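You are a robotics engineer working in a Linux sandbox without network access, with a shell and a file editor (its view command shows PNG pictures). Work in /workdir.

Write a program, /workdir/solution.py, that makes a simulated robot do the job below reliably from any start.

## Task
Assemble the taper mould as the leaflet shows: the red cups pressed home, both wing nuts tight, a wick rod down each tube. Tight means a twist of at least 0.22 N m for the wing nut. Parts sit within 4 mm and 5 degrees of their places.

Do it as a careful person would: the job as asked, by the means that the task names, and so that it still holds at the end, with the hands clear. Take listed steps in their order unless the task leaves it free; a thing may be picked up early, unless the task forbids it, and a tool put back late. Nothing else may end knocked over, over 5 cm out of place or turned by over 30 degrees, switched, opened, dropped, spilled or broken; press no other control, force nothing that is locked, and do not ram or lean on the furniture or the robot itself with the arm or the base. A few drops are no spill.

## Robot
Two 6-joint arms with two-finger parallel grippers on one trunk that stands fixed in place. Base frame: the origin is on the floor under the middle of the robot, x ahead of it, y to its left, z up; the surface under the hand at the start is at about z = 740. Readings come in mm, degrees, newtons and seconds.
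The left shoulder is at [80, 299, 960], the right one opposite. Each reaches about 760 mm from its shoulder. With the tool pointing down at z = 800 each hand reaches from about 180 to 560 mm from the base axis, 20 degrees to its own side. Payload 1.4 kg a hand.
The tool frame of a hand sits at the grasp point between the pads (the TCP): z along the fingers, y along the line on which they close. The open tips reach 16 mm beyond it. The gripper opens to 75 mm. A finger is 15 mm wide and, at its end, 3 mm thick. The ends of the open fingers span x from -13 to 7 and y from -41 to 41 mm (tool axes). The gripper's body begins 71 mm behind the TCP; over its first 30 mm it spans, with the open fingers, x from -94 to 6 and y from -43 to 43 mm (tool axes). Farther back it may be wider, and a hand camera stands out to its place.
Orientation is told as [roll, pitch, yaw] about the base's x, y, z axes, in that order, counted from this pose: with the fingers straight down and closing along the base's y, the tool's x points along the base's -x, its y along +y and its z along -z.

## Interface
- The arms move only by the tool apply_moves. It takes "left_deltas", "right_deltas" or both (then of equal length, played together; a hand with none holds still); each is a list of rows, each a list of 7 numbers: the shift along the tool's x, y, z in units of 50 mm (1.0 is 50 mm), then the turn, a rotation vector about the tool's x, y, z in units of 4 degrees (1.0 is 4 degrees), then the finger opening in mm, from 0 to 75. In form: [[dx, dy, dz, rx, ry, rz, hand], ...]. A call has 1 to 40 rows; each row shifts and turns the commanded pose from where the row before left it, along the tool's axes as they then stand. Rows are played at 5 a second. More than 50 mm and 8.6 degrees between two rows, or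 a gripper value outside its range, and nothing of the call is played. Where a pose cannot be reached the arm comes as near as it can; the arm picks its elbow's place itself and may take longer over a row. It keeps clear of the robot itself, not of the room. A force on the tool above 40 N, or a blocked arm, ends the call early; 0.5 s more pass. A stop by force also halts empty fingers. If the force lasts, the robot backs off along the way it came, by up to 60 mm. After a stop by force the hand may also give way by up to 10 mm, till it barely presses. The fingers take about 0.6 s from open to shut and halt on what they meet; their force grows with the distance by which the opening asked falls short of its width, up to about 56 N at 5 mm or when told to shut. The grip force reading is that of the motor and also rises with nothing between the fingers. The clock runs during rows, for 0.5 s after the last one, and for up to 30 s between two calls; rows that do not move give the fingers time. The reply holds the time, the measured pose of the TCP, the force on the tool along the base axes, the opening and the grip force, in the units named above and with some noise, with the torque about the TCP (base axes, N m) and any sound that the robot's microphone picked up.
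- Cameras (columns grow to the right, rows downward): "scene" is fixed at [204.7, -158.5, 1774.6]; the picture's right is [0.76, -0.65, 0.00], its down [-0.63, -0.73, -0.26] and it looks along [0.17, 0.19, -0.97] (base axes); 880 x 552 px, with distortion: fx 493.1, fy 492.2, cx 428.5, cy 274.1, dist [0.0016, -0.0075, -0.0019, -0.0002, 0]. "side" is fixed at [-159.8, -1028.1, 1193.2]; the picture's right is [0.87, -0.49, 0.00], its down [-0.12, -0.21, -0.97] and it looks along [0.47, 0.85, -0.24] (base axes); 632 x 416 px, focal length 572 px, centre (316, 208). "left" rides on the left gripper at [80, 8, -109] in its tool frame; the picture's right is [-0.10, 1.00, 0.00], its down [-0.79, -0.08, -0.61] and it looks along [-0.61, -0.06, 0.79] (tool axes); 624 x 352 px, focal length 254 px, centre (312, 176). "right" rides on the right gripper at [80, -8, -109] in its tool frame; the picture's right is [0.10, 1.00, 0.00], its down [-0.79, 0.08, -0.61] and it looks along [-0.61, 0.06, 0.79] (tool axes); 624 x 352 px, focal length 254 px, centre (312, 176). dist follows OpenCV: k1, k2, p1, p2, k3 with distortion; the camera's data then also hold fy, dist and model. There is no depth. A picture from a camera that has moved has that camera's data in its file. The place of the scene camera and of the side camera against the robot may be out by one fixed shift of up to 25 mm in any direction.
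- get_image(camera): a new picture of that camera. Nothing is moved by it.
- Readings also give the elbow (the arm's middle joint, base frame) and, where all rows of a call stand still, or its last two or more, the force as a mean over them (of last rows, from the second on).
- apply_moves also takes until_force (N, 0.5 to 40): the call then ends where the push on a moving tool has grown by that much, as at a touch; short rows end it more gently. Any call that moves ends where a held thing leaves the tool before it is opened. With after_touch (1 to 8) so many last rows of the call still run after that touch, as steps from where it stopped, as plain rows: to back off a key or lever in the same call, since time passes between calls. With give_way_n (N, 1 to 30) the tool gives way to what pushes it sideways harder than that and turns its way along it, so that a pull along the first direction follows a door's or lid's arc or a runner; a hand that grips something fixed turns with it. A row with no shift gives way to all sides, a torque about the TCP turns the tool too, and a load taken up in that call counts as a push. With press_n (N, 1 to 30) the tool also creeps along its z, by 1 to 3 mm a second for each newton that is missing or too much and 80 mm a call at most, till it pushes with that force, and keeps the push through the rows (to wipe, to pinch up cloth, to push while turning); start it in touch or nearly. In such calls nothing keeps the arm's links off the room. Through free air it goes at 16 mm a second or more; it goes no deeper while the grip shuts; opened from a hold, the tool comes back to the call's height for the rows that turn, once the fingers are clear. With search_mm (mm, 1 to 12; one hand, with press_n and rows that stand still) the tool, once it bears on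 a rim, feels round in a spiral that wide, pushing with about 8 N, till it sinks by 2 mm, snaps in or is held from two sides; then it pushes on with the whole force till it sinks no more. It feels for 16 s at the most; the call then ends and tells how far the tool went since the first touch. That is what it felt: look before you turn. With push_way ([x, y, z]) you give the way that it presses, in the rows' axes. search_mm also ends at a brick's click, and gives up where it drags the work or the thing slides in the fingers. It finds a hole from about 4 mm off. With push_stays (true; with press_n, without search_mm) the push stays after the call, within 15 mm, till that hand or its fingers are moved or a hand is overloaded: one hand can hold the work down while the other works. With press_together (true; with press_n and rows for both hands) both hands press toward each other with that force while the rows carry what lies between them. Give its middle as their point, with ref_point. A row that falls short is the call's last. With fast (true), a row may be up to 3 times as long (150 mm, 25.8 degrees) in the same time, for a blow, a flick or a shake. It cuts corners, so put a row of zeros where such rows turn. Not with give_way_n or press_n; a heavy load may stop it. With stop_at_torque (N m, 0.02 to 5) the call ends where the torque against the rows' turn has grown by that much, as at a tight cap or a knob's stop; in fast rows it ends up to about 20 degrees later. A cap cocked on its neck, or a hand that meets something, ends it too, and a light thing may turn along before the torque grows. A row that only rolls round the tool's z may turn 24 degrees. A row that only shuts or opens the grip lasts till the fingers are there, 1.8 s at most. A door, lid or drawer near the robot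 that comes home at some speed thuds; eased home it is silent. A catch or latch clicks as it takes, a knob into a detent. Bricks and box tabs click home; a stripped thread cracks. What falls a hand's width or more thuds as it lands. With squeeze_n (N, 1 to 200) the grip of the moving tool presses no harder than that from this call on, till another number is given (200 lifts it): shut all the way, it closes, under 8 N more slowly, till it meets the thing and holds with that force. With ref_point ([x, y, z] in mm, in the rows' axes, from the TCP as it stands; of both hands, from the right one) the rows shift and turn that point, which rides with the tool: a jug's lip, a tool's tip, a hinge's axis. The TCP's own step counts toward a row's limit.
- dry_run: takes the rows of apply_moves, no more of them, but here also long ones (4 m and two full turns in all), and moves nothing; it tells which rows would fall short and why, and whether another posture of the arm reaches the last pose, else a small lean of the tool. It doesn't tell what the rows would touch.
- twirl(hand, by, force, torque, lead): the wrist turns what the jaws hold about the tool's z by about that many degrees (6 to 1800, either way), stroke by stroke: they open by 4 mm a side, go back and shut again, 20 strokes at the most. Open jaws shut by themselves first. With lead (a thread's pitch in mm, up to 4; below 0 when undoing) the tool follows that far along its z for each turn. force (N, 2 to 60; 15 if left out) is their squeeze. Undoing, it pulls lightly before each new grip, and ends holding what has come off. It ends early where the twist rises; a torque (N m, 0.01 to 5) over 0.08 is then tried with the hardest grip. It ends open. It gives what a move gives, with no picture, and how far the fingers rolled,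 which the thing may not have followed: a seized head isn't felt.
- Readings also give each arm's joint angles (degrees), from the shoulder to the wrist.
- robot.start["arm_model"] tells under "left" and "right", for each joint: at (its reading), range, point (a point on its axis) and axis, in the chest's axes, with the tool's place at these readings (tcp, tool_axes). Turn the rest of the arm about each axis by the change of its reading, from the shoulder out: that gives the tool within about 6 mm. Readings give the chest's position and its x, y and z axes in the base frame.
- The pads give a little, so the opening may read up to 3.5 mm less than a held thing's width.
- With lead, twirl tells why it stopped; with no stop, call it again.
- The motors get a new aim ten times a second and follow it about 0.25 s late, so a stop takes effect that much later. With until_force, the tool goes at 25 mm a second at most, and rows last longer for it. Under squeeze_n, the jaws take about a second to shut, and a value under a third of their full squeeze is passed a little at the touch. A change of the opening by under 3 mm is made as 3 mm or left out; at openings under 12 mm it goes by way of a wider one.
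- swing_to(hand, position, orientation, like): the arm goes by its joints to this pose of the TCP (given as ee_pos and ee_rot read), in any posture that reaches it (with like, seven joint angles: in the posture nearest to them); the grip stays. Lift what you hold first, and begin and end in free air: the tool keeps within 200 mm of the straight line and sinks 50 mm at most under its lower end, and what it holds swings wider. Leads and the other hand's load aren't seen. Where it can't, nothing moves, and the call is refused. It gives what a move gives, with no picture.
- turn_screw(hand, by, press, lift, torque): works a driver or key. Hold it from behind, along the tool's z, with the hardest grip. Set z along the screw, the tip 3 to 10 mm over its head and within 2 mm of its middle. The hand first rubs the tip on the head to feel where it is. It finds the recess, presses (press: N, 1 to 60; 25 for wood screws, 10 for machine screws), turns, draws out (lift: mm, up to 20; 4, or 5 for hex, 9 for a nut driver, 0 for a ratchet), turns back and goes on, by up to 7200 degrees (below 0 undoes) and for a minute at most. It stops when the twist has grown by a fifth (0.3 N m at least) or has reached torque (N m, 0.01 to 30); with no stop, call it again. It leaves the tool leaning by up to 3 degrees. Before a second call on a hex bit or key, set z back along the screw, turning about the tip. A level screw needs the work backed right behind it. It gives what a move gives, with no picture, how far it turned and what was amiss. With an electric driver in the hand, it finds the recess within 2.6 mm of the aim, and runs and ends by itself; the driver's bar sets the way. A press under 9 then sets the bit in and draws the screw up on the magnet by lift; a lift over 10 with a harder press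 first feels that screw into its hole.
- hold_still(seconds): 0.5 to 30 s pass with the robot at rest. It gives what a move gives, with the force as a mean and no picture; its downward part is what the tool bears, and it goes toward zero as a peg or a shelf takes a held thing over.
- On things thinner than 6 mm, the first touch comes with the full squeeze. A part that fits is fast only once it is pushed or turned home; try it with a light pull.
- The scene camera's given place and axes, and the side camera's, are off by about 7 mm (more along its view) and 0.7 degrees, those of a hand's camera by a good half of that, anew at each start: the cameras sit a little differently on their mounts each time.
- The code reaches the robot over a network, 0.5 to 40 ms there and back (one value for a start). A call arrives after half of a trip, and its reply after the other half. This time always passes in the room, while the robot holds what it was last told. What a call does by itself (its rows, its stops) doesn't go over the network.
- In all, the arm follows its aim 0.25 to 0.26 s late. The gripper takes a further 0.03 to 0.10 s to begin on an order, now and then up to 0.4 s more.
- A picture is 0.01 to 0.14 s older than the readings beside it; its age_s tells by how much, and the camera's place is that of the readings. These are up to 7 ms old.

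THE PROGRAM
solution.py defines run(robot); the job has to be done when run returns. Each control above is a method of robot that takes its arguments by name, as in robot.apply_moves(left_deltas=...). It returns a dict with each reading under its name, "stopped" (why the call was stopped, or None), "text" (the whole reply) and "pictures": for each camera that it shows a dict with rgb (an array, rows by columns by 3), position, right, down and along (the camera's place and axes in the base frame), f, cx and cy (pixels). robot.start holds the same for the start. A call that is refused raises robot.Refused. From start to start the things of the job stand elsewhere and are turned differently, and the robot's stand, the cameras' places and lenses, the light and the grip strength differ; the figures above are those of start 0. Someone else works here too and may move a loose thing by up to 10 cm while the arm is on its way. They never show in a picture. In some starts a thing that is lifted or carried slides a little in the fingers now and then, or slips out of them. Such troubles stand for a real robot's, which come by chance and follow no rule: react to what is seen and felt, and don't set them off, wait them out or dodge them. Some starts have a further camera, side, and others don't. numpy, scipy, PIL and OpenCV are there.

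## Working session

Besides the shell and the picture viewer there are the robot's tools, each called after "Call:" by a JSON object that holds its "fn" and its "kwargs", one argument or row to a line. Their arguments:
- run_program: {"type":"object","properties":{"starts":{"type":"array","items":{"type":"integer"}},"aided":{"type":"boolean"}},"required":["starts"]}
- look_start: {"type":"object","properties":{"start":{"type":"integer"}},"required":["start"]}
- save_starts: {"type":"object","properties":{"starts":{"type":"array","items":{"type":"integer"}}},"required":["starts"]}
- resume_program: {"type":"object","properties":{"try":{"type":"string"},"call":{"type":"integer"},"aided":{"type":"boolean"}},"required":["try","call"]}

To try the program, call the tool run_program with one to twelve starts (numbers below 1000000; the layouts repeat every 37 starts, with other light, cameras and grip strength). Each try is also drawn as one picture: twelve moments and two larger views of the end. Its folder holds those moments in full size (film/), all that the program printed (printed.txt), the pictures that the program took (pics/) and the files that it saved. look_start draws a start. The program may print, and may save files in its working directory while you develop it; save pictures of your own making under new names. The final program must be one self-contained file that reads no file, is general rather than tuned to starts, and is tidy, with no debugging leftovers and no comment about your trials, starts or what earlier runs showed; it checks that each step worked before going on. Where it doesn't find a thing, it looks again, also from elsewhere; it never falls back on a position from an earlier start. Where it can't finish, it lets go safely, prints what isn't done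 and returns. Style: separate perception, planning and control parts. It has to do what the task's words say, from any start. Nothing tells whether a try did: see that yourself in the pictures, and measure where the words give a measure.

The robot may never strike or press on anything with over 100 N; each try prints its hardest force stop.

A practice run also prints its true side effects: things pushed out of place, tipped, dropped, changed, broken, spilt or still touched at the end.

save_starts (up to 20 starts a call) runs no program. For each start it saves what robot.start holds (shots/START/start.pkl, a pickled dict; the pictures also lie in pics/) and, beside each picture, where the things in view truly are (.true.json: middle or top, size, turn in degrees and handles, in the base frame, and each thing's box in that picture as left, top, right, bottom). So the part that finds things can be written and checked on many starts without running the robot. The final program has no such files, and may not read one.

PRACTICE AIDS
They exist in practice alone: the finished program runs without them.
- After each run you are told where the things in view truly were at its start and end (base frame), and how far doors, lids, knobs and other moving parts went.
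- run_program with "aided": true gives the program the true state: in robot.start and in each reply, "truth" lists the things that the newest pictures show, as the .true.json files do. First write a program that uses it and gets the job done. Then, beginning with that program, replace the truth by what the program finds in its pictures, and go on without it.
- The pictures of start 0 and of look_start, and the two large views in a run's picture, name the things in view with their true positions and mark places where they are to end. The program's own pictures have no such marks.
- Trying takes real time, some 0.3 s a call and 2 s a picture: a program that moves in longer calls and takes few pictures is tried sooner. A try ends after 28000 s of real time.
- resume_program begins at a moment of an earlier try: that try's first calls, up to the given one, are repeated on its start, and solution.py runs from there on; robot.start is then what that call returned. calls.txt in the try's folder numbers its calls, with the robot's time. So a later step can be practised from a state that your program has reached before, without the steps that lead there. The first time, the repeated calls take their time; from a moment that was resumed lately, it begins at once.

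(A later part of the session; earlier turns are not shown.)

```bash
cd /workdir; cat dev/src/f_parts.py
```

```text
# ======================================================================================================
# Perception: the parts
# ======================================================================================================

WORK_AREA, SEARCH_AREA = np.array([(-250, -480), (250, 480)]), np.array([(-290, -600), (350, 600)])
LEAFLET = corners((-2, -210, 0), (4, 210, 297))
TUBE_RIM, CUP_BORE = 11.1, 13.3
WIRE = np.outer(np.arange(-18, -102, -3.0), EZ)


def mat_colour(view):
    """The mat's log colour in this view; None if too little of it shows."""
    points, signs = colour_marks()
    points = points[(signs > 0) & view.shows(points)]
    return np.median(np.log(view.sample(view.rgb, view.project(points)) + 12.0), 0) if len(points) > 25 else None


def likeness(view, colour):
    """For each pixel, from -50 to 100, how well it, set against the mat, has the colour of a kind of part."""
    if not view.likenesses:
        tints = cv2.GaussianBlur(np.log(view.rgb + np.float32(12)), (0, 0), 0.7) - np.float32(view.mat_colour)
        red, yellow, light = tints[..., 0] - tints[..., 1], tints[..., 1] - tints[..., 2], tints[..., 2]
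        metal = np.min([(light - 0.25) / 2, 0.34 - red, 0.05 - yellow, 0.3 + yellow], 0)
        brass = np.minimum(yellow - 0.33, 0.75 - red)
        margins = {RED: red - 0.66, BRASS: brass, BLUE: -0.3 - yellow, BRIGHT: metal,
                   MIRROR: np.min([0.42 - red, 0.11 - yellow, 0.3 + yellow], 0)}
        view.likenesses = {key: np.clip(margin * 1500, -50, 100).astype(np.int8) for key, margin in margins.items()}
    return view.likenesses[colour]


def find_leaflet(view):
    """The leaflet that leans behind the board, as a list of pieces."""
    x, y, yaw = grid(np.arange(175, 280, 5.0), np.arange(-200, 201, 8.0), np.arange(-16, 17, 4) * DEG)
    frames = pose(about(EZ, yaw) @ about(EY, 25 * DEG), np.c_[x, y, np.full(len(x), TABLE_TOP)])
    along, up = grid(np.r_[-230, -218, np.linspace(-202, 202, 13), 218, 230], [-20, -8, 8, 20, 50, 80])
    points = carry(frames, np.c_[np.minimum(up, 0), along, np.maximum(up, 0)])
    signs = np.where((abs(along) < 210) & (up > 0), 1, -1)
    scores = (view.sample(likeness(view, BRIGHT), view.project(points)) > 0) * view.shows(points) @ signs
    return [carry(frames[scores.argmax()], LEAFLET)] if scores.max() > 0.3 * (signs > 0).sum() else []


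def ground(points):
    """The height of what a part would lie on at these points."""
    height = np.full(points.shape[:-1], TABLE_TOP, np.float32)
    x, y = points[..., 0], points[..., 1]
    for low, high in bounds([BOARD, BASE, BLOCK, RACK] + RESTS):
        if x.max() > low[0] and x.min() < high[0] and y.max() > low[1] and y.min() < high[1]:
            inset = np.minimum(np.minimum(x - low[0], high[0] - x), np.minimum(y - low[1], high[1] - y))
            height = np.maximum(height, np.minimum(high[2], low[2] + 40 * (inset - 1.5)))
    return height


def lowered(kind, frames):
    """The poses, raised or lowered till the part touches the ground."""
    points = carry(frames, kind.wires)
    return shifted(frames, (ground(points) - points[..., 2]).max(-1)[..., None] * EZ)


def level_around(kind, middle):
    ring = middle + (kind.radius + 4) * heading(np.arange(12) * np.pi / 6)
    return np.ptp(ground(np.r_[ring, (ring + middle) / 2])) < 1


class Patch:
    """The part of a picture round a place, in coarse cells, for trying many poses of a part at once."""

    def __init__(self, view, kind, middle, screens):
        self.view, self.kind = view, kind
        self.side = 2 * int((1.2 * kind.radius + 10) / kind.grain)
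        self.cell = kind.grain * view.scale(middle)
        self.origin = view.project(middle) - self.cell * self.side / 2
        pixels = self.origin + self.cell * (np.stack(grid(*[np.arange(self.side)] * 2), 1) + 0.5)
        points = pos(view.camera) + view.ray(pixels) * view.depth(middle)
        near = screens[(screens[:, 0] < points.max(0) + 250).all(1) & (screens[:, 1] > points.min(0) - 250).all(1)]
        self.open = (view.shows_pixels(pixels) & ~view.behind(points, near)).astype(np.float32)
        values = view.sample(likeness(view, MIRROR if kind is TUBE else kind.colour), pixels) / np.float32(100)
        if kind is TUBE:
            light = np.log(view.sample(view.rgb, pixels)[:, 2] + np.float32(12)).reshape(self.side, -1)
            ridge = cv2.morphologyEx(light, cv2.MORPH_TOPHAT, cv2.getStructuringElement(cv2.MORPH_ELLIPSE, (13, 13)))
            values = np.clip(np.minimum(values, 8 * (ridge.ravel() - 0.2)), -0.5, 1)
        self.values = values * self.open
        self.weight = np.clip(self.cell / 2, 0.2, 2)

    def covered(self, frames, points):
        to_camera = (invert(self.view.camera) @ frames).astype(np.float32)
        seen = carry(to_camera, points)
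        shift = self.view.centre - self.origin + self.view.lens_shift_at(self.origin)
        cells = (seen[..., :2] / np.maximum(seen[..., 2:], 1) * np.float32(self.view.focal / self.cell)
                 + np.float32(shift / self.cell))
        cells = np.clip(cells, 0, self.side - 1).astype(np.int32)
        covered = np.zeros((len(frames), self.side ** 2), np.float32)
        covered[np.arange(len(frames))[:, None], cells[..., 0] * self.side + cells[..., 1]] = 1
        return covered

    def scores(self, frames):
        batches = np.array_split(frames, len(frames) // 100 + 1)
        return np.concatenate([self.covered(batch, self.kind.skin) @ self.values for batch in batches])

    def evidence(self, frame):
        """The share of the part that is in sight, and the share of that which has the part's colour."""
        covered = self.covered(frame[None], self.kind.skin)[0]
        inner, outer = (cv2.dilate(covered.reshape(self.side, -1), np.ones((n, n))).ravel() for n in (5, 9))
        filled, spilt = (cells @ (self.values > 0.34) / max(cells @ self.open, 1) for cells in (covered, outer - inner))
        return covered @ self.open / covered.sum(), filled - spilt * (2 if self.kind is TUBE else 0.5)


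def rim_evidence(view, centres, screens=None, axes=np.eye(3)):
    """For tube rims at these centres: the share in sight, and how well a thin bright ring shows there."""
    spokes = heading(np.arange(16) * np.pi / 8) @ axes.T
    light = view.cue(BRIGHT)
    rings = [centres[:, None] + radius * spokes for radius in (TUBE_RIM, TUBE_RIM - 4, TUBE_RIM + 4)]
    rim, inner, outer = (cv2.remap(light, view.project(ring).astype(np.float32), None, cv2.INTER_LINEAR)
                         for ring in rings)
    seen = view.shows(rings[0]) & view.shows(rings[2]) & (unit(pos(view.camera) - rings[0]) @ axes[:, 2] > 0.5)
    if screens is not None:
        seen &= ~view.behind(rings[0].reshape(-1, 3), screens).reshape(seen.shape)
    ridge = np.clip((rim - np.maximum(inner, outer)) / 0.2, -0.5, 1)
    ridge[view.sample(likeness(view, RED), view.project(rings[0])) > 0] = 0
    return seen.mean(1), 1.2 * (ridge * seen).sum(1) / np.maximum(seen.sum(1), 1)


def wire_evidence(view, frames):
    """For poses of a rod: how many mm of its wire are in sight, and along how many a thin brass line shows."""
    points, brass = carry(frames, WIRE), view.cue(BRASS, 0.7)
    pixels, scales = view.project(points), view.scale(points)
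    steps = np.gradient(pixels, axis=-2)
    across = unit(steps[..., ::-1] * (1, -1) + 1e-9) * (2 * scales + 2)[..., None]
    left, middle, right = (view.sample(brass, pixels + side * across) for side in (-1, 0, 1))
    lengths = norm(steps) / scales * view.shows(points)
    return lengths.sum(-1), (lengths * np.clip((middle - np.maximum(left, right)) / 0.15, 0, 1)).sum(-1)


def standing_tubes(view):
    """Poses at which a view shows the rim of a tube that stands on the mat, the clearest first."""
    top = MAT_TOP + 82
    light = view.cue(BRIGHT)
    ridges = (cv2.morphologyEx(light, cv2.MORPH_TOPHAT, np.ones((3 + 2 * int(2 * view.scale(top * EZ)),) * 2)) > 0.15)
    x, y = grid(np.arange(-170, 190, 1.5), np.arange(-400, 400, 1.5))
    floor, shape = np.c_[x, y, np.full(len(x), top)], (len(np.unique(x)), -1)
    marked = (view.sample(ridges, view.project(floor)) & view.shows(floor)).reshape(shape).astype(np.float32)
    ring = (abs(norm(np.stack(np.mgrid[-9:10, -9:10], -1)) * 1.5 - TUBE_RIM) < 1.0).astype(np.float32)
    votes = cv2.filter2D(marked, -1, ring / ring.sum()).ravel()
    centres = floor[np.argsort(-votes)[:min(4000, (votes > 0.25).sum())]]
    frames = []
    if len(centres):
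        share, quality = rim_evidence(view, centres)
        quality = quality * (share > 0.75)
        while quality.max() > 0.5 and len(frames) < 8:
            best = centres[quality.argmax()]
            frames.append(pose(position=best - 41 * EZ))
            quality[norm(centres - best) < 20] = 0
    return frames


def racked_rod(x, yaw=np.pi / 2):
    return pose(about(EZ, yaw), (x, RACK[:, 1].mean(), MAT_TOP - ROD.vertices[:, 2].min()))


def resting_plate():
    return pose(about(EZ, np.pi / 2), np.concatenate(RESTS).mean(0) * (1, 0, 0) + (RESTS[0][:, 2].max() + 4) * EZ)


def standing_rods(view):
    """The poses that suit a view best for rods in the holes of the rack."""
    frames = []
    for x in RACK_HOLES:
        turned = racked_rod(x, np.arange(0, 180, 10) * DEG)
        if view.shows(pos(turned[0])):
            frames.append(turned[Patch(view, ROD, pos(turned[0]), FIXED_SCREENS).scores(turned).argmax()])
    return frames


def stands(part, kind):
    return part.kind is kind and part.tilt < 25 * DEG


def evidence(view, part, screens):
    """How much of a part a view should show, and how well it does show it there (both from 0 to 1)."""
    if view.depth(part.middle) < 50 or norm(view.project(part.middle) - view.centre) > norm(view.size):
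        return 0.0, 0.0
    findings = [] if stands(part, TUBE) else [Patch(view, part.kind, part.middle, screens).evidence(part.frame)]
    if part.kind is TUBE:
        end = part.frame @ pose(about(EX, np.pi * (axis_of(part.frame) @ (pos(view.camera) - part.middle) < 0)))
        x, y = grid(*[np.arange(-2, 2.1, 1.0)] * 2)
        share, quality = rim_evidence(view, carry(end, np.c_[x, y, np.full(len(x), 41)]), screens, rot(end))
        findings.append((share.mean(), quality.max()))
    return max(findings, key=lambda finding: finding[1] * (finding[0] > 0.5))


def blobs(view, kind, known, area):
    """The middle pixels of the patches of a kind's colour that no known piece explains, the largest first."""
    mask = view.paint(((likeness(view, kind.colour) > 0) & (view.free > 0)).astype(np.uint8), known, 0, 2)
    if view.scale(MAT_TOP * EZ + pos(view.camera) * (1, 1, 0)) > 0.8:
        mask = cv2.morphologyEx(mask, cv2.MORPH_OPEN, np.ones((3, 3)))
    _, _, stats, pixels = cv2.connectedComponentsWithStats(mask)
    places = view.at_height(pixels, MAT_TOP + 10)
    sizes = stats[:, cv2.CC_STAT_AREA] / view.scale(places) ** 2 / (len(kind.skin) * (0.7 * kind.grain) ** 2 / 4)
    inside = ((places[:, :2] > area[0]) & (places[:, :2] < area[1])).all(1)
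    order = [i for i in np.argsort(-np.minimum(sizes, 1)) if i and inside[i] and 0.12 < sizes[i] < 6]
    return pixels[order[:8]]


def attitudes(kind, rests, any_way):
    """Orientations to try for a part: as it rests on level ground, or leaning in any way."""
    yaws = about(EZ, np.arange(0, 360, 15 if kind is not PLATE else 5) * DEG)
    resting = np.concatenate([yaws @ swing(up, EZ) for up in rests])
    if not any_way:
        return resting
    yaw, tilt, spin = grid(np.arange(0, 360, 24) * DEG, np.arange(25, 160, 22) * DEG,
                           np.arange(0, 1 if kind.round else 180, 22.5) * DEG)
    return np.r_[resting, about(EZ, yaw) @ about(EX, tilt) @ about(EZ, spin)]


def nearest_rest(kind, frames):
    """For each pose, the direction that would point up if the part settled, in the board's frame."""
    ups = rot(frames)[..., 2, :]
    rests = np.r_[kind.rests, np.array(kind.rests) * (-1, -1, 1 if kind in (NUT, ROD) else -1)]
    rests = rests + 0 * ups[..., None, :]
    if kind.round:
        rests[..., 1, :] = unit(ups * (1, 1, 0) + 1e-6 * EX)
    nearest = np.take_along_axis(rests, (rests * ups[..., None, :]).sum(-1).argmax(-1)[..., None, None], -2)
    return (rot(frames) @ np.swapaxes(nearest, -1, -2))[..., 0]


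def unrest(kind, frames):
    return angle_between(nearest_rest(kind, frames), EZ)


def levelled(kind, frame):
    middle, rotation = carry(frame, kind.middle), swing(nearest_rest(kind, frame), EZ) @ rot(frame)
    return pose(rotation, middle - rotation @ kind.middle)


def hollowness(view, frames):
    """For the end of a cup that faces the camera: how much darker it is inside its rim, and how well it shows.

    The latter is negative where that end is the one that should be closed.
    """
    facing = (unit(pos(view.camera) - pos(frames)) * axis_of(frames)).sum(-1)
    end = 15 * np.sign(facing)[:, None, None] * axis_of(frames)[:, None]
    spokes = heading(np.arange(16) * np.pi / 8)
    rim, bore = (carry(frames, ring) + end for ring in (14.3 * spokes, np.r_[10.5 * spokes, 6 * spokes[::2]]))
    seen = (view.shows(rim) & (view.sample(likeness(view, RED), view.project(rim)) > 0)).mean(1)
    rim, bore = (np.log(view.sample(view.rgb, view.project(ring))[..., 0] + 12.0) for ring in (rim, bore))
    step = np.percentile(rim, 30, axis=1) - np.percentile(bore, 15, axis=1)
    return np.clip(step / 0.5, 0, 1), np.sign(facing) * np.clip((abs(facing) - 0.25) / 0.3, 0, 1) * seen ** 2


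def onto_ray(kind, rotations, eye, ray):
    """The poses with these orientations in which a part touches the ground and has its middle on a ray."""
    frames = lowered(kind, pose(rotations, eye + ray * (MAT_TOP + 5 - eye[2]) / ray[2]))
    for _ in range(2):
        middles = carry(frames, kind.middle)
        frames = lowered(kind, shifted(frames, eye + ray * ((middles[:, 2] - eye[2]) / ray[2])[:, None] - middles))
    return frames


def search_rod(views, eye, ray, screens):
    """The pose of a fallen rod with its flag on a ray. The wire tells which way it lies or leans."""
    def rate_wires(frames):
        findings = [wire_evidence(view, frames) for view in views]
        return sum(patch.weight * (found - 0.3 * sought) for patch, (sought, found) in zip(patches, findings))

    def rate(frames):
        scores = rate_wires(frames) + sum(patch.weight * patch.scores(frames) for patch in patches) / 2
        ends = carry(frames, ROD.body), carry(frames, WIRE)
        airborne = sum((points[..., 2] - ground(points)).min(-1) for points in ends)
        return scores - abs(scores) * 0.02 * np.clip(airborne - 3, 0, 10)

    def rods(yaw, tilt, spin):
        return onto_ray(ROD, about(EZ, yaw * DEG) @ about(EX, tilt * DEG) @ about(EZ, spin * DEG), eye, ray)

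    patches = [Patch(view, ROD, pos(rods(*np.array([[0], [90], [0]]))[0]), screens) for view in views]
    angles = np.stack(grid(np.arange(0, 360, 2.0), np.arange(66, 140, 4.0), (0, 90)))
    angles = angles[:, np.argsort(-rate_wires(rods(*angles)))[:60]]
    for steps in (grid([0], [0], range(0, 180, 30)), grid((-1, 0, 1), (-2, 0, 2), (-15, 0, 15))):
        angles = (angles[:, :, None] + np.array(steps)[:, None]).reshape(3, -1)
        angles = angles[:, np.argsort(-rate(rods(*angles)))[:12]]
    return rods(*angles)[0]


def search_pose(kind, views, eye, ray, screens, random, rests=None):
    """The pose, on the ground and near a ray, at which a part suits the colours in the views best.

    With rests, only poses in which one of these directions of the part points up are tried.
    """
    def rate(frames):
        scores = sum(patch.weight * patch.scores(frames) for patch in patches)
        for patch in patches * (kind is CUP):
            step, shown = hollowness(patch.view, frames)
            scores += 20 * patch.weight * step * np.maximum(shown, 0) * (axis_of(frames)[:, 2] > 0.5)
        middles = carry(frames, kind.middle)
        unlikely = 0.08 * np.minimum(unrest(kind, frames) / (12 * DEG), 1) + 0.01 * (middles[:, 2] - ground(middles))
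        return scores - abs(scores) * unlikely

    if kind is ROD:
        return search_rod(views, eye, ray, screens)
    rough = eye + ray * (MAT_TOP + 5 - eye[2]) / ray[2]
    any_way = rests is None and (kind is NUT or (kind is CUP and not level_around(kind, rough)))
    rests = kind.rests[kind is TUBE:] if rests is None else rests
    frames = onto_ray(kind, attitudes(kind, rests, any_way), eye, ray)
    middle = np.median(carry(frames, kind.middle), 0)
    patches = [Patch(view, kind, middle, screens) for view in views]
    scores = rate(frames)
    for size in (1.0, 0.8, 0.6, 0.4, 0.25):
        kept = np.argsort(-scores)[:int(4 + 20 * size ** 2)]
        parents = frames[np.resize(kept, 120)]
        steps = random.normal(size=(120, 6)) * size * np.r_[4, 4, 0, np.full(3, min(10, 220 / kind.radius) * DEG)]
        steps[:, 3:5] *= any_way * (random.random((120, 1)) < 0.6)
        children = nudged(parents, steps)
        children = shifted(children, steps[:, :3] + carry(parents, kind.middle) - carry(children, kind.middle))
        children = lowered(kind, children)
        frames, scores = np.r_[frames[kept], children], np.r_[scores[kept], rate(children)]
    return frames[scores.argmax()]


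def turn_top_up(part):
    """Makes the open end of a cup, or the upper end of a tube, its top."""
    votes = axis_of(part.frame)[2] + 0.1
    if part.kind is CUP:
        findings = [(*hollowness(view, part.frame[None]), view.scale(part.middle)) for view in part.views]
        seen = sum((2 * step[0] - 1) * shown[0] * scale ** 2 for step, shown, scale in findings)
        votes = 1e-3 * votes + (seen if abs(seen) > part.assurance else part.assurance)
        part.assurance = min(abs(votes), 1.0)
    part.frame = part.frame @ pose(about(EX, np.pi * (part.kind.round and votes < 0)))


def part_edges(view, kind, frame):
    """The edges that a part with this pose shows in a view."""
    pieces = [carry(frame, piece) for piece in kind.pieces]
    end = np.sign(axis_of(frame) @ (pos(view.camera) - pos(frame)))
    upper = frame if end > 0 else frame @ pose(about(EX, np.pi))
    facing = abs(unit(pos(view.camera) - carry(upper, kind.vertices[:, 2].max() * EZ)) @ axis_of(frame)) > 0.3
    edges = [silhouette_edges(view, pieces[:kind.stout], MIRROR if kind is TUBE else kind.colour)]
    if kind is CUP and end > 0 and facing:
        edges.append(moved_edges(frame, circle_edges(15 * EZ, CUP_BORE, HOLE_IN_WOOD)))
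    if kind is TUBE and facing:
        rims = np.r_[circle_edges(41 * EZ, 12, BRIGHT, 32), circle_edges(41 * EZ, 10.2, -np.array(BRIGHT), 32)]
        edges = edges * int(abs(axis_of(frame)[2]) < 0.5) + [moved_edges(upper, rims)]
    if kind is ROD and axis_of(frame)[2] < 0.9:
        edges.append(silhouette_edges(view, pieces[2:], BRASS, 5.0))
    if kind is PLATE:
        holes = [circle_edges((x, 0, 4), 13.3, DARK) for x in SOCKETS]
        edges.append(moved_edges(upper, np.concatenate(holes)))
    return np.concatenate(edges)


def fit_part(part, starts, doubt, screens, reaches=(5, 3, 2), squash=1.0):
    """The best fit of a part to the edges in its views, of those that begin at these poses."""
    def outline(view, frame):
        edges = part_edges(view, part.kind, frame)
        edges[:, 0, 1] *= squash
        return edges[~view.behind(edges[:, 0], screens)]

    fits = [fit_pose(part.views, outline, start, doubt, reaches) for start in starts]
    return max(fits, key=lambda fit: 3 * fit.found - fit.sought)


def fit_lying_tube(part, frames, screens):
    """Shifts a lying tube from these poses, along itself and across, to where its edges suit best.

    Its colour tells little, as it mirrors what lies round it.
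    """
    def best(frames, across, along):
        sides = unit(np.cross(axis_of(frames), EZ))
        starts = shifted(frames, along[:, None, None] * axis_of(frames) + across[:, None, None] * sides)
        starts = lowered(TUBE, starts.reshape(-1, 4, 4))
        return fit_part(part, starts, spread((5, 5, 0.3), (0.2, 0.2, 10)), screens, (9, 4, 2)).frame[None]

    frames = best(np.array(frames), *grid([-7, 0, 7], [-18, 0, 18]))
    frames = best(frames, *grid([0], np.arange(-30, 31, 6)))
    return best(frames, *grid([-4, 0, 4], [-4, 0, 4]))[0]


def aligned(kind, frame, like):
    """Of the poses that look the same for a kind of part, the nearest to another."""
    if kind.round and axis_of(frame) @ axis_of(like) < 0:
        frame = frame @ pose(about(EX, np.pi))
    if kind.round:
        return pose(swing(axis_of(like), axis_of(frame)) @ rot(like), pos(frame))
    return frame @ pose(about(EZ, np.pi * (frame[:3, 0] @ like[:3, 0] < 0)))


def outline_share(view, part, screens):
    """The share of a part's outline that a view shows about where it should be."""
    fit = fit_part(Part(part.kind, part.frame, [view]), [part.frame], spread((2, 2, 0.5), (1, 1, 4)), screens)
    return fit.found / max(fit.sought, 20)


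def fit_held(view, seat, kind, frame, opening):
    """The pose of a held part in the tool's frame. It is thought to be the given one, but may have slid or swung."""
    close = copy.copy(view)
    close.camera, close.free = seat, np.ones_like(view.free)
    part, screens = Part(kind, frame, [close]), bounds(finger_pieces(opening) + HAND_BODY)
    doubt, pads = spread((1.2, 0.6, 1.2), (1.0, 2.0, 1.0)), pose(position=(-1, 0, 8))
    squash = min((opening + 1) / np.ptp(CUP.vertices[:, 1]), 1) if kind is CUP else 1
    fit = fit_part(part, [frame], doubt, screens, (6, 3, 2), squash)
    steps = np.array([0] if kind is TUBE else [-1, 0, 1])  # a tube's rim tells too little of its distance
    x, z, swung = grid(4 * steps, 5 * steps, np.arange(-3, 4) * min(250 / kind.radius, 13) * DEG)
    slid = frame @ pose(position=np.outer(np.arange(-9, 10) * kind.radius / 12, EZ))
    for starts in [slid] * kind.round + [pads @ pose(about(EY, swung), np.c_[x, 0 * x, z]) @ invert(pads) @ frame]:
        if fit.share < 0.45:
            other = fit_part(part, starts, doubt, screens, (6, 3, 2), squash)
            fit = other if other.share > 0.55 and other.found > fit.found + 15 else fit
    return fit
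```

```bash
cd /workdir/dev; cat lg.sh; ls ../runs | tail -14; W=170 ./lg.sh 028_start129 0 2000 'INTERR|!!|PUT|TAKE|LOSE|SEARCH|RIDD' | head -120
```

```text
#!/bin/bash
# lg.sh run from to [pattern]
grep -E "${4:-sunk|pressed|settled|INTERR|!!|PUT|TAKE|let go|held|Error}" /workdir/runs/$1/log.txt | sed -E 's/cpu[0-9.]+ //; s/ M \[[^]]*\]//; s/ tyaw -?[0-9]+//; s/ n=[0-9]+//; s/ +/ /g; s/\[ /[/g' | awk -v a=$2 -v b=$3 '$1>=a && $1<=b' | cut -c1-${W:-165}
026_start144
027_start115
028_start120
028_start123
028_start126
028_start128
028_start129
028_start130
028_start131
028_start133
028_start134
028_start137
028_start138
028_start139
 36 73 TAKE left cup [-79.9 7.8 767.7] tilt 0 err [0.1 -0.2 -0.3] ttilt 0 cost 0.5 slant 0 open 48
 46 90 PUT 3 cost 0.2 [0. 78. 782.] slant 0
 63 121 !! heard: snap
 66 124 TAKE left cup [-104.7 368.3 767.9] tilt 0 err [0.3 0.3 -0.1] ttilt 0 cost 0.8 slant 0 open 48
 77 144 PUT 2 cost 0.5 [0. 26. 782.] slant 0
 93 176 !! heard: snap
 96 178 TAKE left cup [-51.7 242.2 767.5] tilt 0 err [0.3 0.2 -0.5] ttilt 0 cost 1.1 slant 15 open 48
 106 197 PUT 1 cost 0.5 [0. -26. 782.] slant 15
 122 227 !! heard: snap
 125 229 TAKE left cup [24.8 408.1 755.7] tilt 90 err [-0.2 0.1 -0.3] ttilt 90 cost 12.6 slant 33 open 48
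 135 248 PUT Nonew cost 10.8 [-120. -90. 770.6] slant 49
 142 269 TAKE right cup [-120.8 -91. 768. ] tilt 0 err [0.2 -1. 0. ] ttilt 0 cost 1.2 slant 15 open 48
 153 289 PUT 0 cost 0.6 [0. -78. 782.] slant 15
 164 309 !! heard: snap
 168 318 TAKE left tube [-123.8 273.9 793.5] tilt 0 err [0.2 -0.1 -0.5] ttilt 0 cost 0.2 slant 8 open 40
 179 335 PUT 3 cost 0.1 [0. 78. 826.] slant 7
 197 367 TAKE left tube [11.3 175. 793.5] tilt 0 err [0.3 0. -0.5] ttilt 0 cost 0.7 slant 15 open 40
 208 386 PUT 2 cost 0.2 [0. 26. 826.] slant 15
 227 420 TAKE left tube [100.3 273. 793.5] tilt 0 err [0.3 -0. -0.5] ttilt 0 cost 0.9 slant 23 open 40
 238 438 PUT 1 cost 0.5 [0. -26. 826.] slant 23
 256 469 TAKE left tube [76.5 135.9 793.5] tilt 0 err [0.5 -0.1 -0.5] ttilt 0 cost 1.4 slant 30 open 40
 267 487 PUT 0 cost 0.8 [0. -78. 826.] slant 30
 290 538 TAKE left plate [127. -0.7 770.6] tilt 0 err [0. -0.7 -0.4] ttilt 0 cost 18.1 slant 21 open 61
 307 562 PUT Nonew cost 14.4 [104. 42. 773.3] slant 20
 313 572 TAKE left plate [104.9 42.9 771. ] tilt 0 err [-0.1 -0.1 0. ] ttilt 0 cost 4.8 slant 26 open 61
 324 593 PUT 0 cost 1.3 [0. 0. 849.] slant 26
 345 642 TAKE right nut [26. -363.4 758.9] tilt 120 err [1. -0.4 -1.1] ttilt 119 cost 23.7 slant 4 open 54
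 349 649 INTERR Trying again: the part lies otherwise than it seemed.
 351 653 TAKE right nut [24.8 -361.8 760.5] tilt 108 err [-0.2 1.2 0.5] ttilt 119 cost 25.7 slant 8 open 53
 361 670 PUT Nonew cost 24.7 [-119.7 -27.4 764.9] slant 0
 367 686 TAKE right nut [-119.9 -31.2 759.9] tilt 119 err [2.1 -4.2 -0.1] ttilt 95 cost 14.4 slant 48 open 54
 369 688 INTERR Trying again: the part lies otherwise than it seemed.
 371 692 TAKE right nut [-121.6 -27. 760.2] tilt 98 err [0.4 -0. 0.2] ttilt 95 cost 14.7 slant 44 open 53
 381 706 PUT Nonew cost 11.2 [-120.5 30.1 759.7] slant 43
 388 727 TAKE left nut [-120.7 30.9 763.4] tilt 0 err [1.3 1.9 0.4] ttilt 0 cost 1.3 slant 8 open 54
 398 744 LOSE rod [152.2 -306.8 781.7] tilt 122
 399 746 PUT 1 cost 0.3 [0. 132. 866.] slant 13
 473 1006 !! stopped in row 7 (left hand): the torque grew by the amount asked; the commanded pose is now the measured one
 484 1022 TAKE right nut [-4.5 -247.2 759.7] tilt 118 err [0.5 -0.2 -0.3] ttilt 119 cost 25.8 slant 0 open 51
 495 1041 PUT Nonew cost 23.7 [-120. -27.5 763.8] slant 1
 501 1053 TAKE right nut [-119.7 -31.1 759.9] tilt 119 err [0.3 1.9 -0.1] ttilt 119 cost 15.3 slant 48 open 54
 511 1068 PUT Nonew cost 14.8 [-121.1 -28.9 761.9] slant 41
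 517 1081 TAKE right nut [-120.5 -29.1 763.4] tilt 0 err [4.5 -1.1 0.4] ttilt 0 cost 2.1 slant 15 open 54
 528 1102 PUT 0 cost 0.3 [0. -132. 866.] slant 14
 530 1107 LOSE nut [119.7 177.8 759.6] tilt 120
 600 1367 !! stopped in row 5 (right hand): the torque grew by the amount asked; the commanded pose is now the measured one
 610 1377 TAKE right rod [-26.1 -320.7 809. ] tilt 0 err [-2.1 -0.7 -1. ] ttilt 1 cost 11.6 slant 30 open 29
 613 1381 LOSE tube [-110.6 -323.6 839. ] tilt 0
 622 1397 PUT 1w cost 10.5 [0. -26. 874.] slant 30
 646 1449 TAKE left rod [0. -26. 827.7] tilt 0 err [-5. -3. -7.3] ttilt 0 cost 3.5 slant 38 open 41
 655 1470 PUT 3 cost 1.2 [0. 78. 874.] slant 38
 680 1528 TAKE left rod [0. 78. 827.7] tilt 0 err [-6. 0. -7.3] ttilt 1 cost 1.4 slant 23 open 36
 687 1544 PUT 3 cost 0.4 [0. 78. 874.] slant 22
 707 1591 TAKE left rod [0. 78. 827.7] tilt 0 err [-7. -2. -7.3] ttilt 1 cost 0.8 slant 23 open 22
 709 1596 LOSE rod [26.5 185.6 768.1] tilt 90
 715 1609 PUT 3 cost 0.4 [0. 78. 874.] slant 23
 735 1656 TAKE left rod [0. 78. 827.7] tilt 0 err [-6. 1. -7.3] ttilt 0 cost 1.6 slant 23 open 36
 744 1678 PUT 3 cost 0.5 [0. 78. 874.] slant 23
 761 1706 TAKE left rod [0. 78. 827.7] tilt 0 err [-6. 0. -7.3] ttilt 1 cost 0.9 slant 23 open 22
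 763 1709 LOSE rod [108.7 146.8 764.3] tilt 80
 769 1723 PUT 3 cost 0.5 [0. 78. 874.] slant 23
 791 1760 TAKE left rod [0. 78. 827.7] tilt 0 err [-7. 0. -7.3] ttilt 1 cost 1.1 slant 23 open 29
 800 1781 PUT 3 cost 0.4 [0. 78. 874.] slant 23
 825 1838 TAKE left rod [0. 78. 827.7] tilt 0 err [-7. 1. -7.3] ttilt 1 cost 1.5 slant 23 open 36
 833 1857 PUT 3 cost 0.5 [0. 78. 874.] slant 23
 856 1897 LOSE rod [120.6 -92.1 774.9] tilt 104
 856 1897 TAKE left rod [0. 78. 827.7] tilt 0 err [-7. 0. -7.3] ttilt 1 cost 1.6 slant 23 open 36
 865 1918 PUT 3 cost 0.5 [0. 78. 874.] slant 23
 887 1958 LOSE rod [35.5 -21.3 775.8] tilt 102
 887 1958 TAKE left rod [0. 78. 827.7] tilt 0 err [-6. 1. -7.3] ttilt 1 cost 0.9 slant 23 open 22
 896 1978 PUT 3 cost 0.5 [0. 78. 874.] slant 23
 912 2003 TAKE left rod [0. 78. 827.7] tilt 0 err [-7. 1. -7.3] ttilt 1 cost 0.9 slant 23 open 22
 919 2017 PUT 3 cost 0.4 [0. 78. 874.] slant 22
 936 2043 TAKE left rod [0. 78. 827.7] tilt 0 err [-7. 1. -7.3] ttilt 1 cost 0.9 slant 23 open 22
 943 2057 PUT 3 cost 0.4 [0. 78. 874.] slant 23
 963 2105 TAKE left rod [0. 78. 827.7] tilt 0 err [-7. -1. -7.3] ttilt 1 cost 1.4 slant 23 open 29
 972 2127 PUT 3 cost 0.4 [0. 78. 874.] slant 22
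 997 2183 TAKE left rod [0. 78. 827.7] tilt 0 err [-7. 0. -7.3] ttilt 1 cost 1.3 slant 23 open 29
1006 2204 PUT 3 cost 0.5 [0. 78. 874.] slant 23
1028 2255 TAKE left rod [0. 78. 827.7] tilt 0 err [-7. 3. -7.3] ttilt 2 cost 0.8 slant 23 open 22
1030 2259 LOSE rod [24.3 182.5 768.1] tilt 90
1036 2272 PUT 3 cost 0.5 [0. 78. 874.] slant 23
1038 2274 LOSE rod [173.3 -3.4 757.1] tilt 74
1052 2300 LOSE rod [110.6 57.5 797.1] tilt 130
1054 2302 TAKE left rod [0. 78. 827.7] tilt 0 err [-8. 1. -7.3] ttilt 2 cost 1.0 slant 23 open 29
1056 2305 LOSE rod [113.1 148.8 762.4] tilt 82
1062 2319 PUT 3 cost 0.4 [0. 78. 874.] slant 22
1078 2347 TAKE left rod [0. 78. 827.7] tilt 0 err [-8. 1. -7.3] ttilt 2 cost 0.8 slant 23 open 22
1085 2364 PUT 3 cost 0.5 [0. 78. 874.] slant 23
1100 2386 TAKE left rod [0. 78. 827.7] tilt 0 err [-8. 1. -7.3] ttilt 2 cost 0.9 slant 23 open 22
1108 2401 PUT 3 cost 0.4 [0. 78. 874.] slant 23
1128 2448 TAKE left rod [0. 78. 827.7] tilt 0 err [-8. 0. -7.3] ttilt 2 cost 0.8 slant 23 open 22
1130 2453 LOSE rod [28.8 265.6 762.5] tilt 82
1137 2468 PUT 3 cost 0.5 [0. 78. 874.] slant 23
1155 2501 TAKE left rod [0. 78. 827.7] tilt 0 err [-8. 0. -7.3] ttilt 2 cost 0.8 slant 23 open 22
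1164 2521 PUT 3 cost 0.5 [0. 78. 874.] slant 23
1185 2554 TAKE left rod [0. 78. 827.7] tilt 0 err [-8. 1. -7.3] ttilt 2 cost 0.9 slant 23 open 22
1192 2567 PUT 3 cost 0.4 [0. 78. 874.] slant 23
1217 2623 TAKE left rod [0. 78. 827.7] tilt 0 err [-8. 0. -7.3] ttilt 2 cost 1.1 slant 23 open 29
1226 2644 PUT 3 cost 0.4 [0. 78. 874.] slant 23
1248 2681 TAKE left rod [0. 78. 827.7] tilt 0 err [-8. -2. -7.3] ttilt 2 cost 0.8 slant 23 open 22
1256 2698 PUT 3 cost 0.5 [0. 78. 874.] slant 23
1258 2701 LOSE rod [83.8 -22.2 766.4] tilt 94
1281 2755 TAKE left rod [0. 78. 827.7] tilt 0 err [-7. 1. -7.3] ttilt 2 cost 1.5 slant 23 open 36
1290 2777 PUT 3 cost 0.4 [0. 78. 874.] slant 22
1292 2779 INTERR Trying again: the wick rod has shifted in the fingers.
1294 2784 PUT 3 cost inf [0. 78. 874.] slant 9
1294 2784 RIDDANCE cost 16.5 [-30.1 241.3 809.5] slant 50
1300 2798 TAKE left rod [-36.6 196.4 762.4] tilt 82 err [-5.6 0.4 -5.6] ttilt 90 cost 3.9 slant 30 open 22
1302 2800 INTERR Trying again: the part lies otherwise than it seemed.
1304 2804 TAKE left rod [-31.9 196.5 768.4] tilt 90 err [-0.9 0.5 0.4] ttilt 90 cost 13.7 slant 32 open 22
1315 2822 PUT 2w cost 11.2 [0. 26. 874.] slant 61
1331 2855 TAKE left rod [0. 26. 827.7] tilt 0 err [0. 0. -0.3] ttilt 0 cost 1.2 slant 23 open 22
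1340 2875 PUT 3 cost 0.5 [0. 78. 874.] slant 23
1354 2902 TAKE right rod [43.8 -319.7 809.1] tilt 0 err [-0.2 0.3 -0.9] ttilt 1 cost 3.6 slant 45 open 29
1364 2921 PUT 2 cost 1.8 [0. 26. 874.] slant 45
1385 2962 TAKE right rod [-95.4 -318.2 809.5] tilt 0 err [-0.4 0.8 -0.5] ttilt 1 cost 2.6 slant 38 open 29
1396 2983 PUT 1 cost 1.2 [0. -26. 874.] slant 38
```

```bash
cd /workdir/dev; cat harness.py; cat full.py
```

```text
"""dev harness: logging, checkpoints, truth comparison"""
import gzip,sys,pickle,time,os,traceback,functools
sys.path.insert(0,'/workdir/dev')
import importlib.util,shutil
if not os.path.exists('mould.py') and os.getcwd()!='/workdir': shutil.copy('/workdir/dev/mould.py','mould_used.py')
import mould
from mould import *
cv2.setNumThreads(1)
np.set_printoptions(precision=1,suppress=True,linewidth=220)
NAME={'cup':CUP,'tube':TUBE,'nut':NUT,'rod':ROD,'plate':PLATE}
KN={k.name:k for k in KINDS}
Kind.__reduce__=lambda self:(kind_named,(self.name,))
def kind_named(n): return KN[n]
class St: cap=3000; calls=0; t=0; truth=[]; base=None; log=None; rec=[]; nv=0; job=None
def log(*a):
    if St.log is None: St.log=open('log.txt','w')
    print(f'{St.calls:4d} {St.t:4.0f}',*a,file=St.log,flush=True)
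class Spy:
    def __init__(s,r): s.r=r; s.start=r.start; s.Refused=r.Refused; s.note(r.start)
    def note(s,rep):
        St.t=rep.get('t',St.t) or St.t
        T=rep.get('truth')
        if T is not None and St.base is not None:
            T=T['things'] if isinstance(T,dict) else T
            St.truth=[(next((k for n,k in NAME.items() if n in t['name']),None),np.array(t['centre'])-St.base,t['yaw'],t['tilt']) for t in T]
    def __getattr__(s,n):
        if n=='r': raise AttributeError
        f=getattr(s.r,n)
        def g(**k):
            rep=f(**k); St.calls+=1; s.note(rep)
            snd=[l for l in rep['text'].split('\n') if l.startswith('heard')]
            snd+=[l[:150] for l in rep['text'].split('\n') if 'reach' in l or 'short' in l]
            if St.t>St.cap: raise RuntimeError('time cap')
            if snd or rep.get('stopped'): log('   !!',rep.get('stopped') or '',*snd)
            return rep
        return g
    def __reduce__(s): return (int,(0,))
def centre(kind,frame): V=kind.vertices; return carry(frame,(V.min(0)+V.max(0))/2)
def vs_truth(kind,frame):
    c=centre(kind,frame); L=[t for t in St.truth if t[0] is kind]
    s=f'{kind.name.split()[-1]} {c} tilt {angle_between(axis_of(frame),EZ)/DEG:.0f}'
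    if L:
        t=min(L,key=lambda t:norm(t[1]-c))
        if norm(t[1]-c)<40: s+=f' err {c-t[1]} ttilt {t[3]} tyaw {t[2]:.0f}'
    return s
def state(a):
    return f'tcp {pos(a.tool)} sl {slant(a.tool)/DEG:.0f} F {a.force} M {(a.moment*100).round().astype(int)} w {a.width} g {a.grip_force:.0f}'
def safe(f,*a,**k):
    try: f(*a,**k)
    except Exception as e: log('LOGERR',repr(e))
def wrap(cls,name,after=None,before=None):
    if not hasattr(cls,name): return
    f=getattr(cls,name)
    @functools.wraps(f)
    def g(self,*a,**k):
        if before: safe(before,self,*a,**k)
        t0=time.process_time(); r=f(self,*a,**k); St.cpu=time.process_time()-t0
        if after: safe(after,self,r,*a,**k)
        return r
    setattr(cls,name,g)
def held(h): return ' held '+vs_truth(h.part.kind,h.arm.tool@invert(h.grip)) if h.part else ''
def after_observe(h,v,*a,**k):
    if v is None: log('  LOOK FAILED'); return
    f=getattr(v,'fit',None); s=f'  look{St.nv} {h.arm.side[0]} '+(f'{f.found}/{f.sought} s{f.surprise:.0f} m{pos(v.camera@invert(h.arm.model.seat()))-pos(h.arm.tool)}' if f else '')+f' cpu{St.cpu:.1f}'
    if h.part and hasattr(v,'held'): s+=f' hf {v.held.found}/{v.held.sought} s{v.held.surprise:.0f} d{difference(v.held.frame,invert(h.grip))/[1,1,1,DEG,DEG,DEG]}'+held(h)
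    log(s+' n='+''.join(str(len(h.workspace.loose(k))) for k in(CUP,TUBE,PLATE,NUT,ROD)))
    os.makedirs('views',exist_ok=True)
    w=copy.copy(v); w.likenesses={}; w.rgb=cv2.imencode('.png',v.rgb)[1]; w.free=cv2.imencode('.png',v.free)[1]
    w.side,w.width,w.seat,w.tool,w.truth=h.arm.side,h.arm.width,h.arm.model.seat(),h.arm.tool,St.truth
    w.hold=(h.part.kind,h.grip) if h.part else None; w.parts=[(p.kind,p.frame,p.place) for p in h.workspace.parts]
    pickle.dump(w,open(f'views/{St.nv:03d}.pkl','wb')); St.nv+=1
def load_view(path):
    w=pickle.load(open(path,'rb')); w.rgb=cv2.imdecode(w.rgb,1); w.free=cv2.imdecode(w.free,0); return w
def after_play(a,r,*x,**k): St.rec.append((St.calls,St.t,a.side,a.command,a.joints,a.bias.copy(),a.force,a.moment,a.width,a.tool))
def checkpoint(job,*a,**k):
    if not St.ck: return
    os.makedirs('ck',exist_ok=True)
    for h in job.hands.values(): h.arm.reply={k:v for k,v in h.arm.reply.items() if k!='pictures'}
    with gzip.open(f'ck/{St.calls}.pkl','wb',compresslevel=1) as f: f.write(pickle.dumps((job,St.calls,St.base)))
    log('checkpoint',St.calls)
St.ck=True
View.__getstate__=lambda v:{**v.__dict__,'likenesses':{}}
def load_ck(path):
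    b=open(path,'rb').read(); job,c,base=pickle.loads(gzip.decompress(b) if b[:2]==b'\x1f\x8b' else b); W=job.workspace
    if not hasattr(job.planner,'used_rests'):
        job.planner.used_rests=[]
        for h in job.hands.values(): h.place=None; h.failures=0; h.arm.sounds=''
        for p in W.parts: p.fast=p.__dict__.get('tight',False) or (p.kind is CUP and p.place is not None)
    if not hasattr(W,'lost'): W.lost={}; W.held=next((h.part for h in job.hands.values() if h.part),None); job.unsurveyed=[]
    if not hasattr(W,'sought'): W.sought=None
    for p in W.parts:
        if 'checked' not in p.__dict__ and p.place is not None: p.checked=True; p.fast=p.fast or p.kind is ROD
    return job,c,base
def go(job,begin=False,kinds=ORDER):
    try:
        if begin: job.begin()
        done=all(job.mount(k) for k in kinds); job.end(); log('DONE' if done else 'NOT DONE'); print('done',done)
    except Exception as e:
        log(traceback.format_exc()); print(repr(e))
    inventory(job); finish()
def resume(robot,path):
    job,St.calls,St.base=load_ck(path); job.robot=Spy(robot)
    for h in job.hands.values(): h.arm.robot=job.robot
    return job
def finish(): pickle.dump(St.rec,open('rec.pkl','wb')); log('cpu',round(time.process_time()))
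def install():
    wrap(Hand,'observe',after_observe); wrap(Arm,'play',after_play)
    wrap(Arm,'settle',lambda a,r,g,p=(0,0,0),**k:log('  settled',carry(a.tool,p)-carry(g,p),state(a)))
    wrap(Arm,'sink',lambda a,r,g,p=(0,0,0),*x,**k:log('  sunk',carry(a.tool,p)-carry(g,p),state(a)))
    wrap(Hand,'grasp',lambda h,r,p:log(' took',state(h.arm)),lambda h,p:log('TAKE',p.side,vs_truth(p.part.kind,p.part.frame),f'cost {p.cost:.1f} slant {slant(p.tool)/DEG:.0f} open {p.opening:.0f}'))
    wrap(Planner,'revised',lambda P,r,p:log('  revised',vs_truth(p.part.kind,p.part.frame)))
    wrap(Planner,'plan_taking',lambda P,r,*a,**k:log(f'planned cpu{St.cpu:.1f} {r.cost:.1f}'))
    wrap(Planner,'plan_putting',lambda P,r,s,p,g,*a:log(f' PUT {r.place}{"" if r.for_good else "w"} cost {r.cost:.1f} cpu{St.cpu:.1f}',*( (pos(r.goal),f'slant {slant(r.goal@g)/DEG:.0f}') if r.goal is not None else ())))
    wrap(Planner,'plan_riddance',lambda P,r,s,p,g:log(f' RIDDANCE cost {r.cost:.1f}',pos(r.goal),f'slant {slant(r.goal@g)/DEG:.0f}'))
    wrap(Hand,'holds_back',lambda h,r,g:log('  holds back',r,state(h.arm)))
    wrap(Hand,'press_home',lambda h,r,*a,**k:log('  pressed',state(h.arm)))
    wrap(Hand,'stir',lambda h,r,g,rad:log('  stirred',rad,f'{h.height_over(g):.1f}',state(h.arm)))
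    wrap(Job,'inspect',lambda j,r,p,*a,**k:log(' inspected',p))
    wrap(Workspace,'_shown_in_place',lambda W,r,p,v:log(f'  confirm {p.kind.name} yaw {yaw_of(p.frame)/DEG:.0f} ev '+' '.join('%.2f'%x for x in r),vs_truth(p.kind,p.frame)) if p in W.parts or min(r)>.4 else None)
    wrap(Arm,'push',lambda a,r,f,*x,**k:log('  pushed',f,state(a)))
    def conf(W,r,p,v):
        if hasattr(p,'check'):
            (sh,q),f=p.check; log(f'  confirm {p.kind.name} yaw {yaw_of(f.frame)/DEG:.0f} ev {sh:.2f} {q:.2f} fit {f.found}/{f.sought} d{difference(f.frame,p.frame)/[1,1,1,DEG,DEG,DEG]}',vs_truth(p.kind,p.frame))
    wrap(Workspace,'lose',None,lambda W,p:log('  LOSE',vs_truth(p.kind,p.frame)))
    wrap(Job,'search',lambda j,r,k:log(' searched',k.name,'missing',j.workspace.missing(k)),lambda j,k:log('SEARCH',k.name))
    wrap(Planner,'plan_turning',lambda P,r,n:log(f'TURN {r.side} lean {r.lean/DEG:.0f} cost {r.cost:.1f}'))
    wrap(NutTurner,'stroke',lambda t,r,s:log('  stroke',r,f'roll {t.roll/DEG:.0f} yaw {yaw_of(t.nut.frame)/DEG:.0f}',vs_truth(NUT,t.nut.frame),f'tcpz {pos(t.arm.tool)[2]:.1f}'))
    wrap(NutTurner,'wrench',lambda t,r:log('  wrenched',r,state(t.arm)),lambda t:log('  wrench',state(t.arm)))
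    wrap(Job,'step',lambda j,r,k:checkpoint(j)); wrap(Job,'recover',lambda j,r:checkpoint(j))
    mould.print=lambda *a:log('INTERR' if 'again' in str(a[0]) else 'SAYS',*a)
    wrap(Hand,'let_go',lambda h,r,*a,**k:log('  let go',vs_truth(r.kind,r.frame),state(h.arm)))
def spy(robot):
    T=robot.start.get('truth')
    if T is not None:
        T=T['things'] if isinstance(T,dict) else T
        c=[t for t in T if t['name']=='guide plate'][0]['centre']; St.base=np.array([c[0]-127,c[1],0.])
    return Spy(robot)
def inventory(job):
    for p in job.workspace.parts: log('   *',p.place,vs_truth(p.kind,p.frame))
import sys
sys.path.insert(0,'/workdir/dev')
from harness import *
install()
def run(robot):
    robot=spy(robot)
    go(Job(robot,look_for_board(robot)),True)
```

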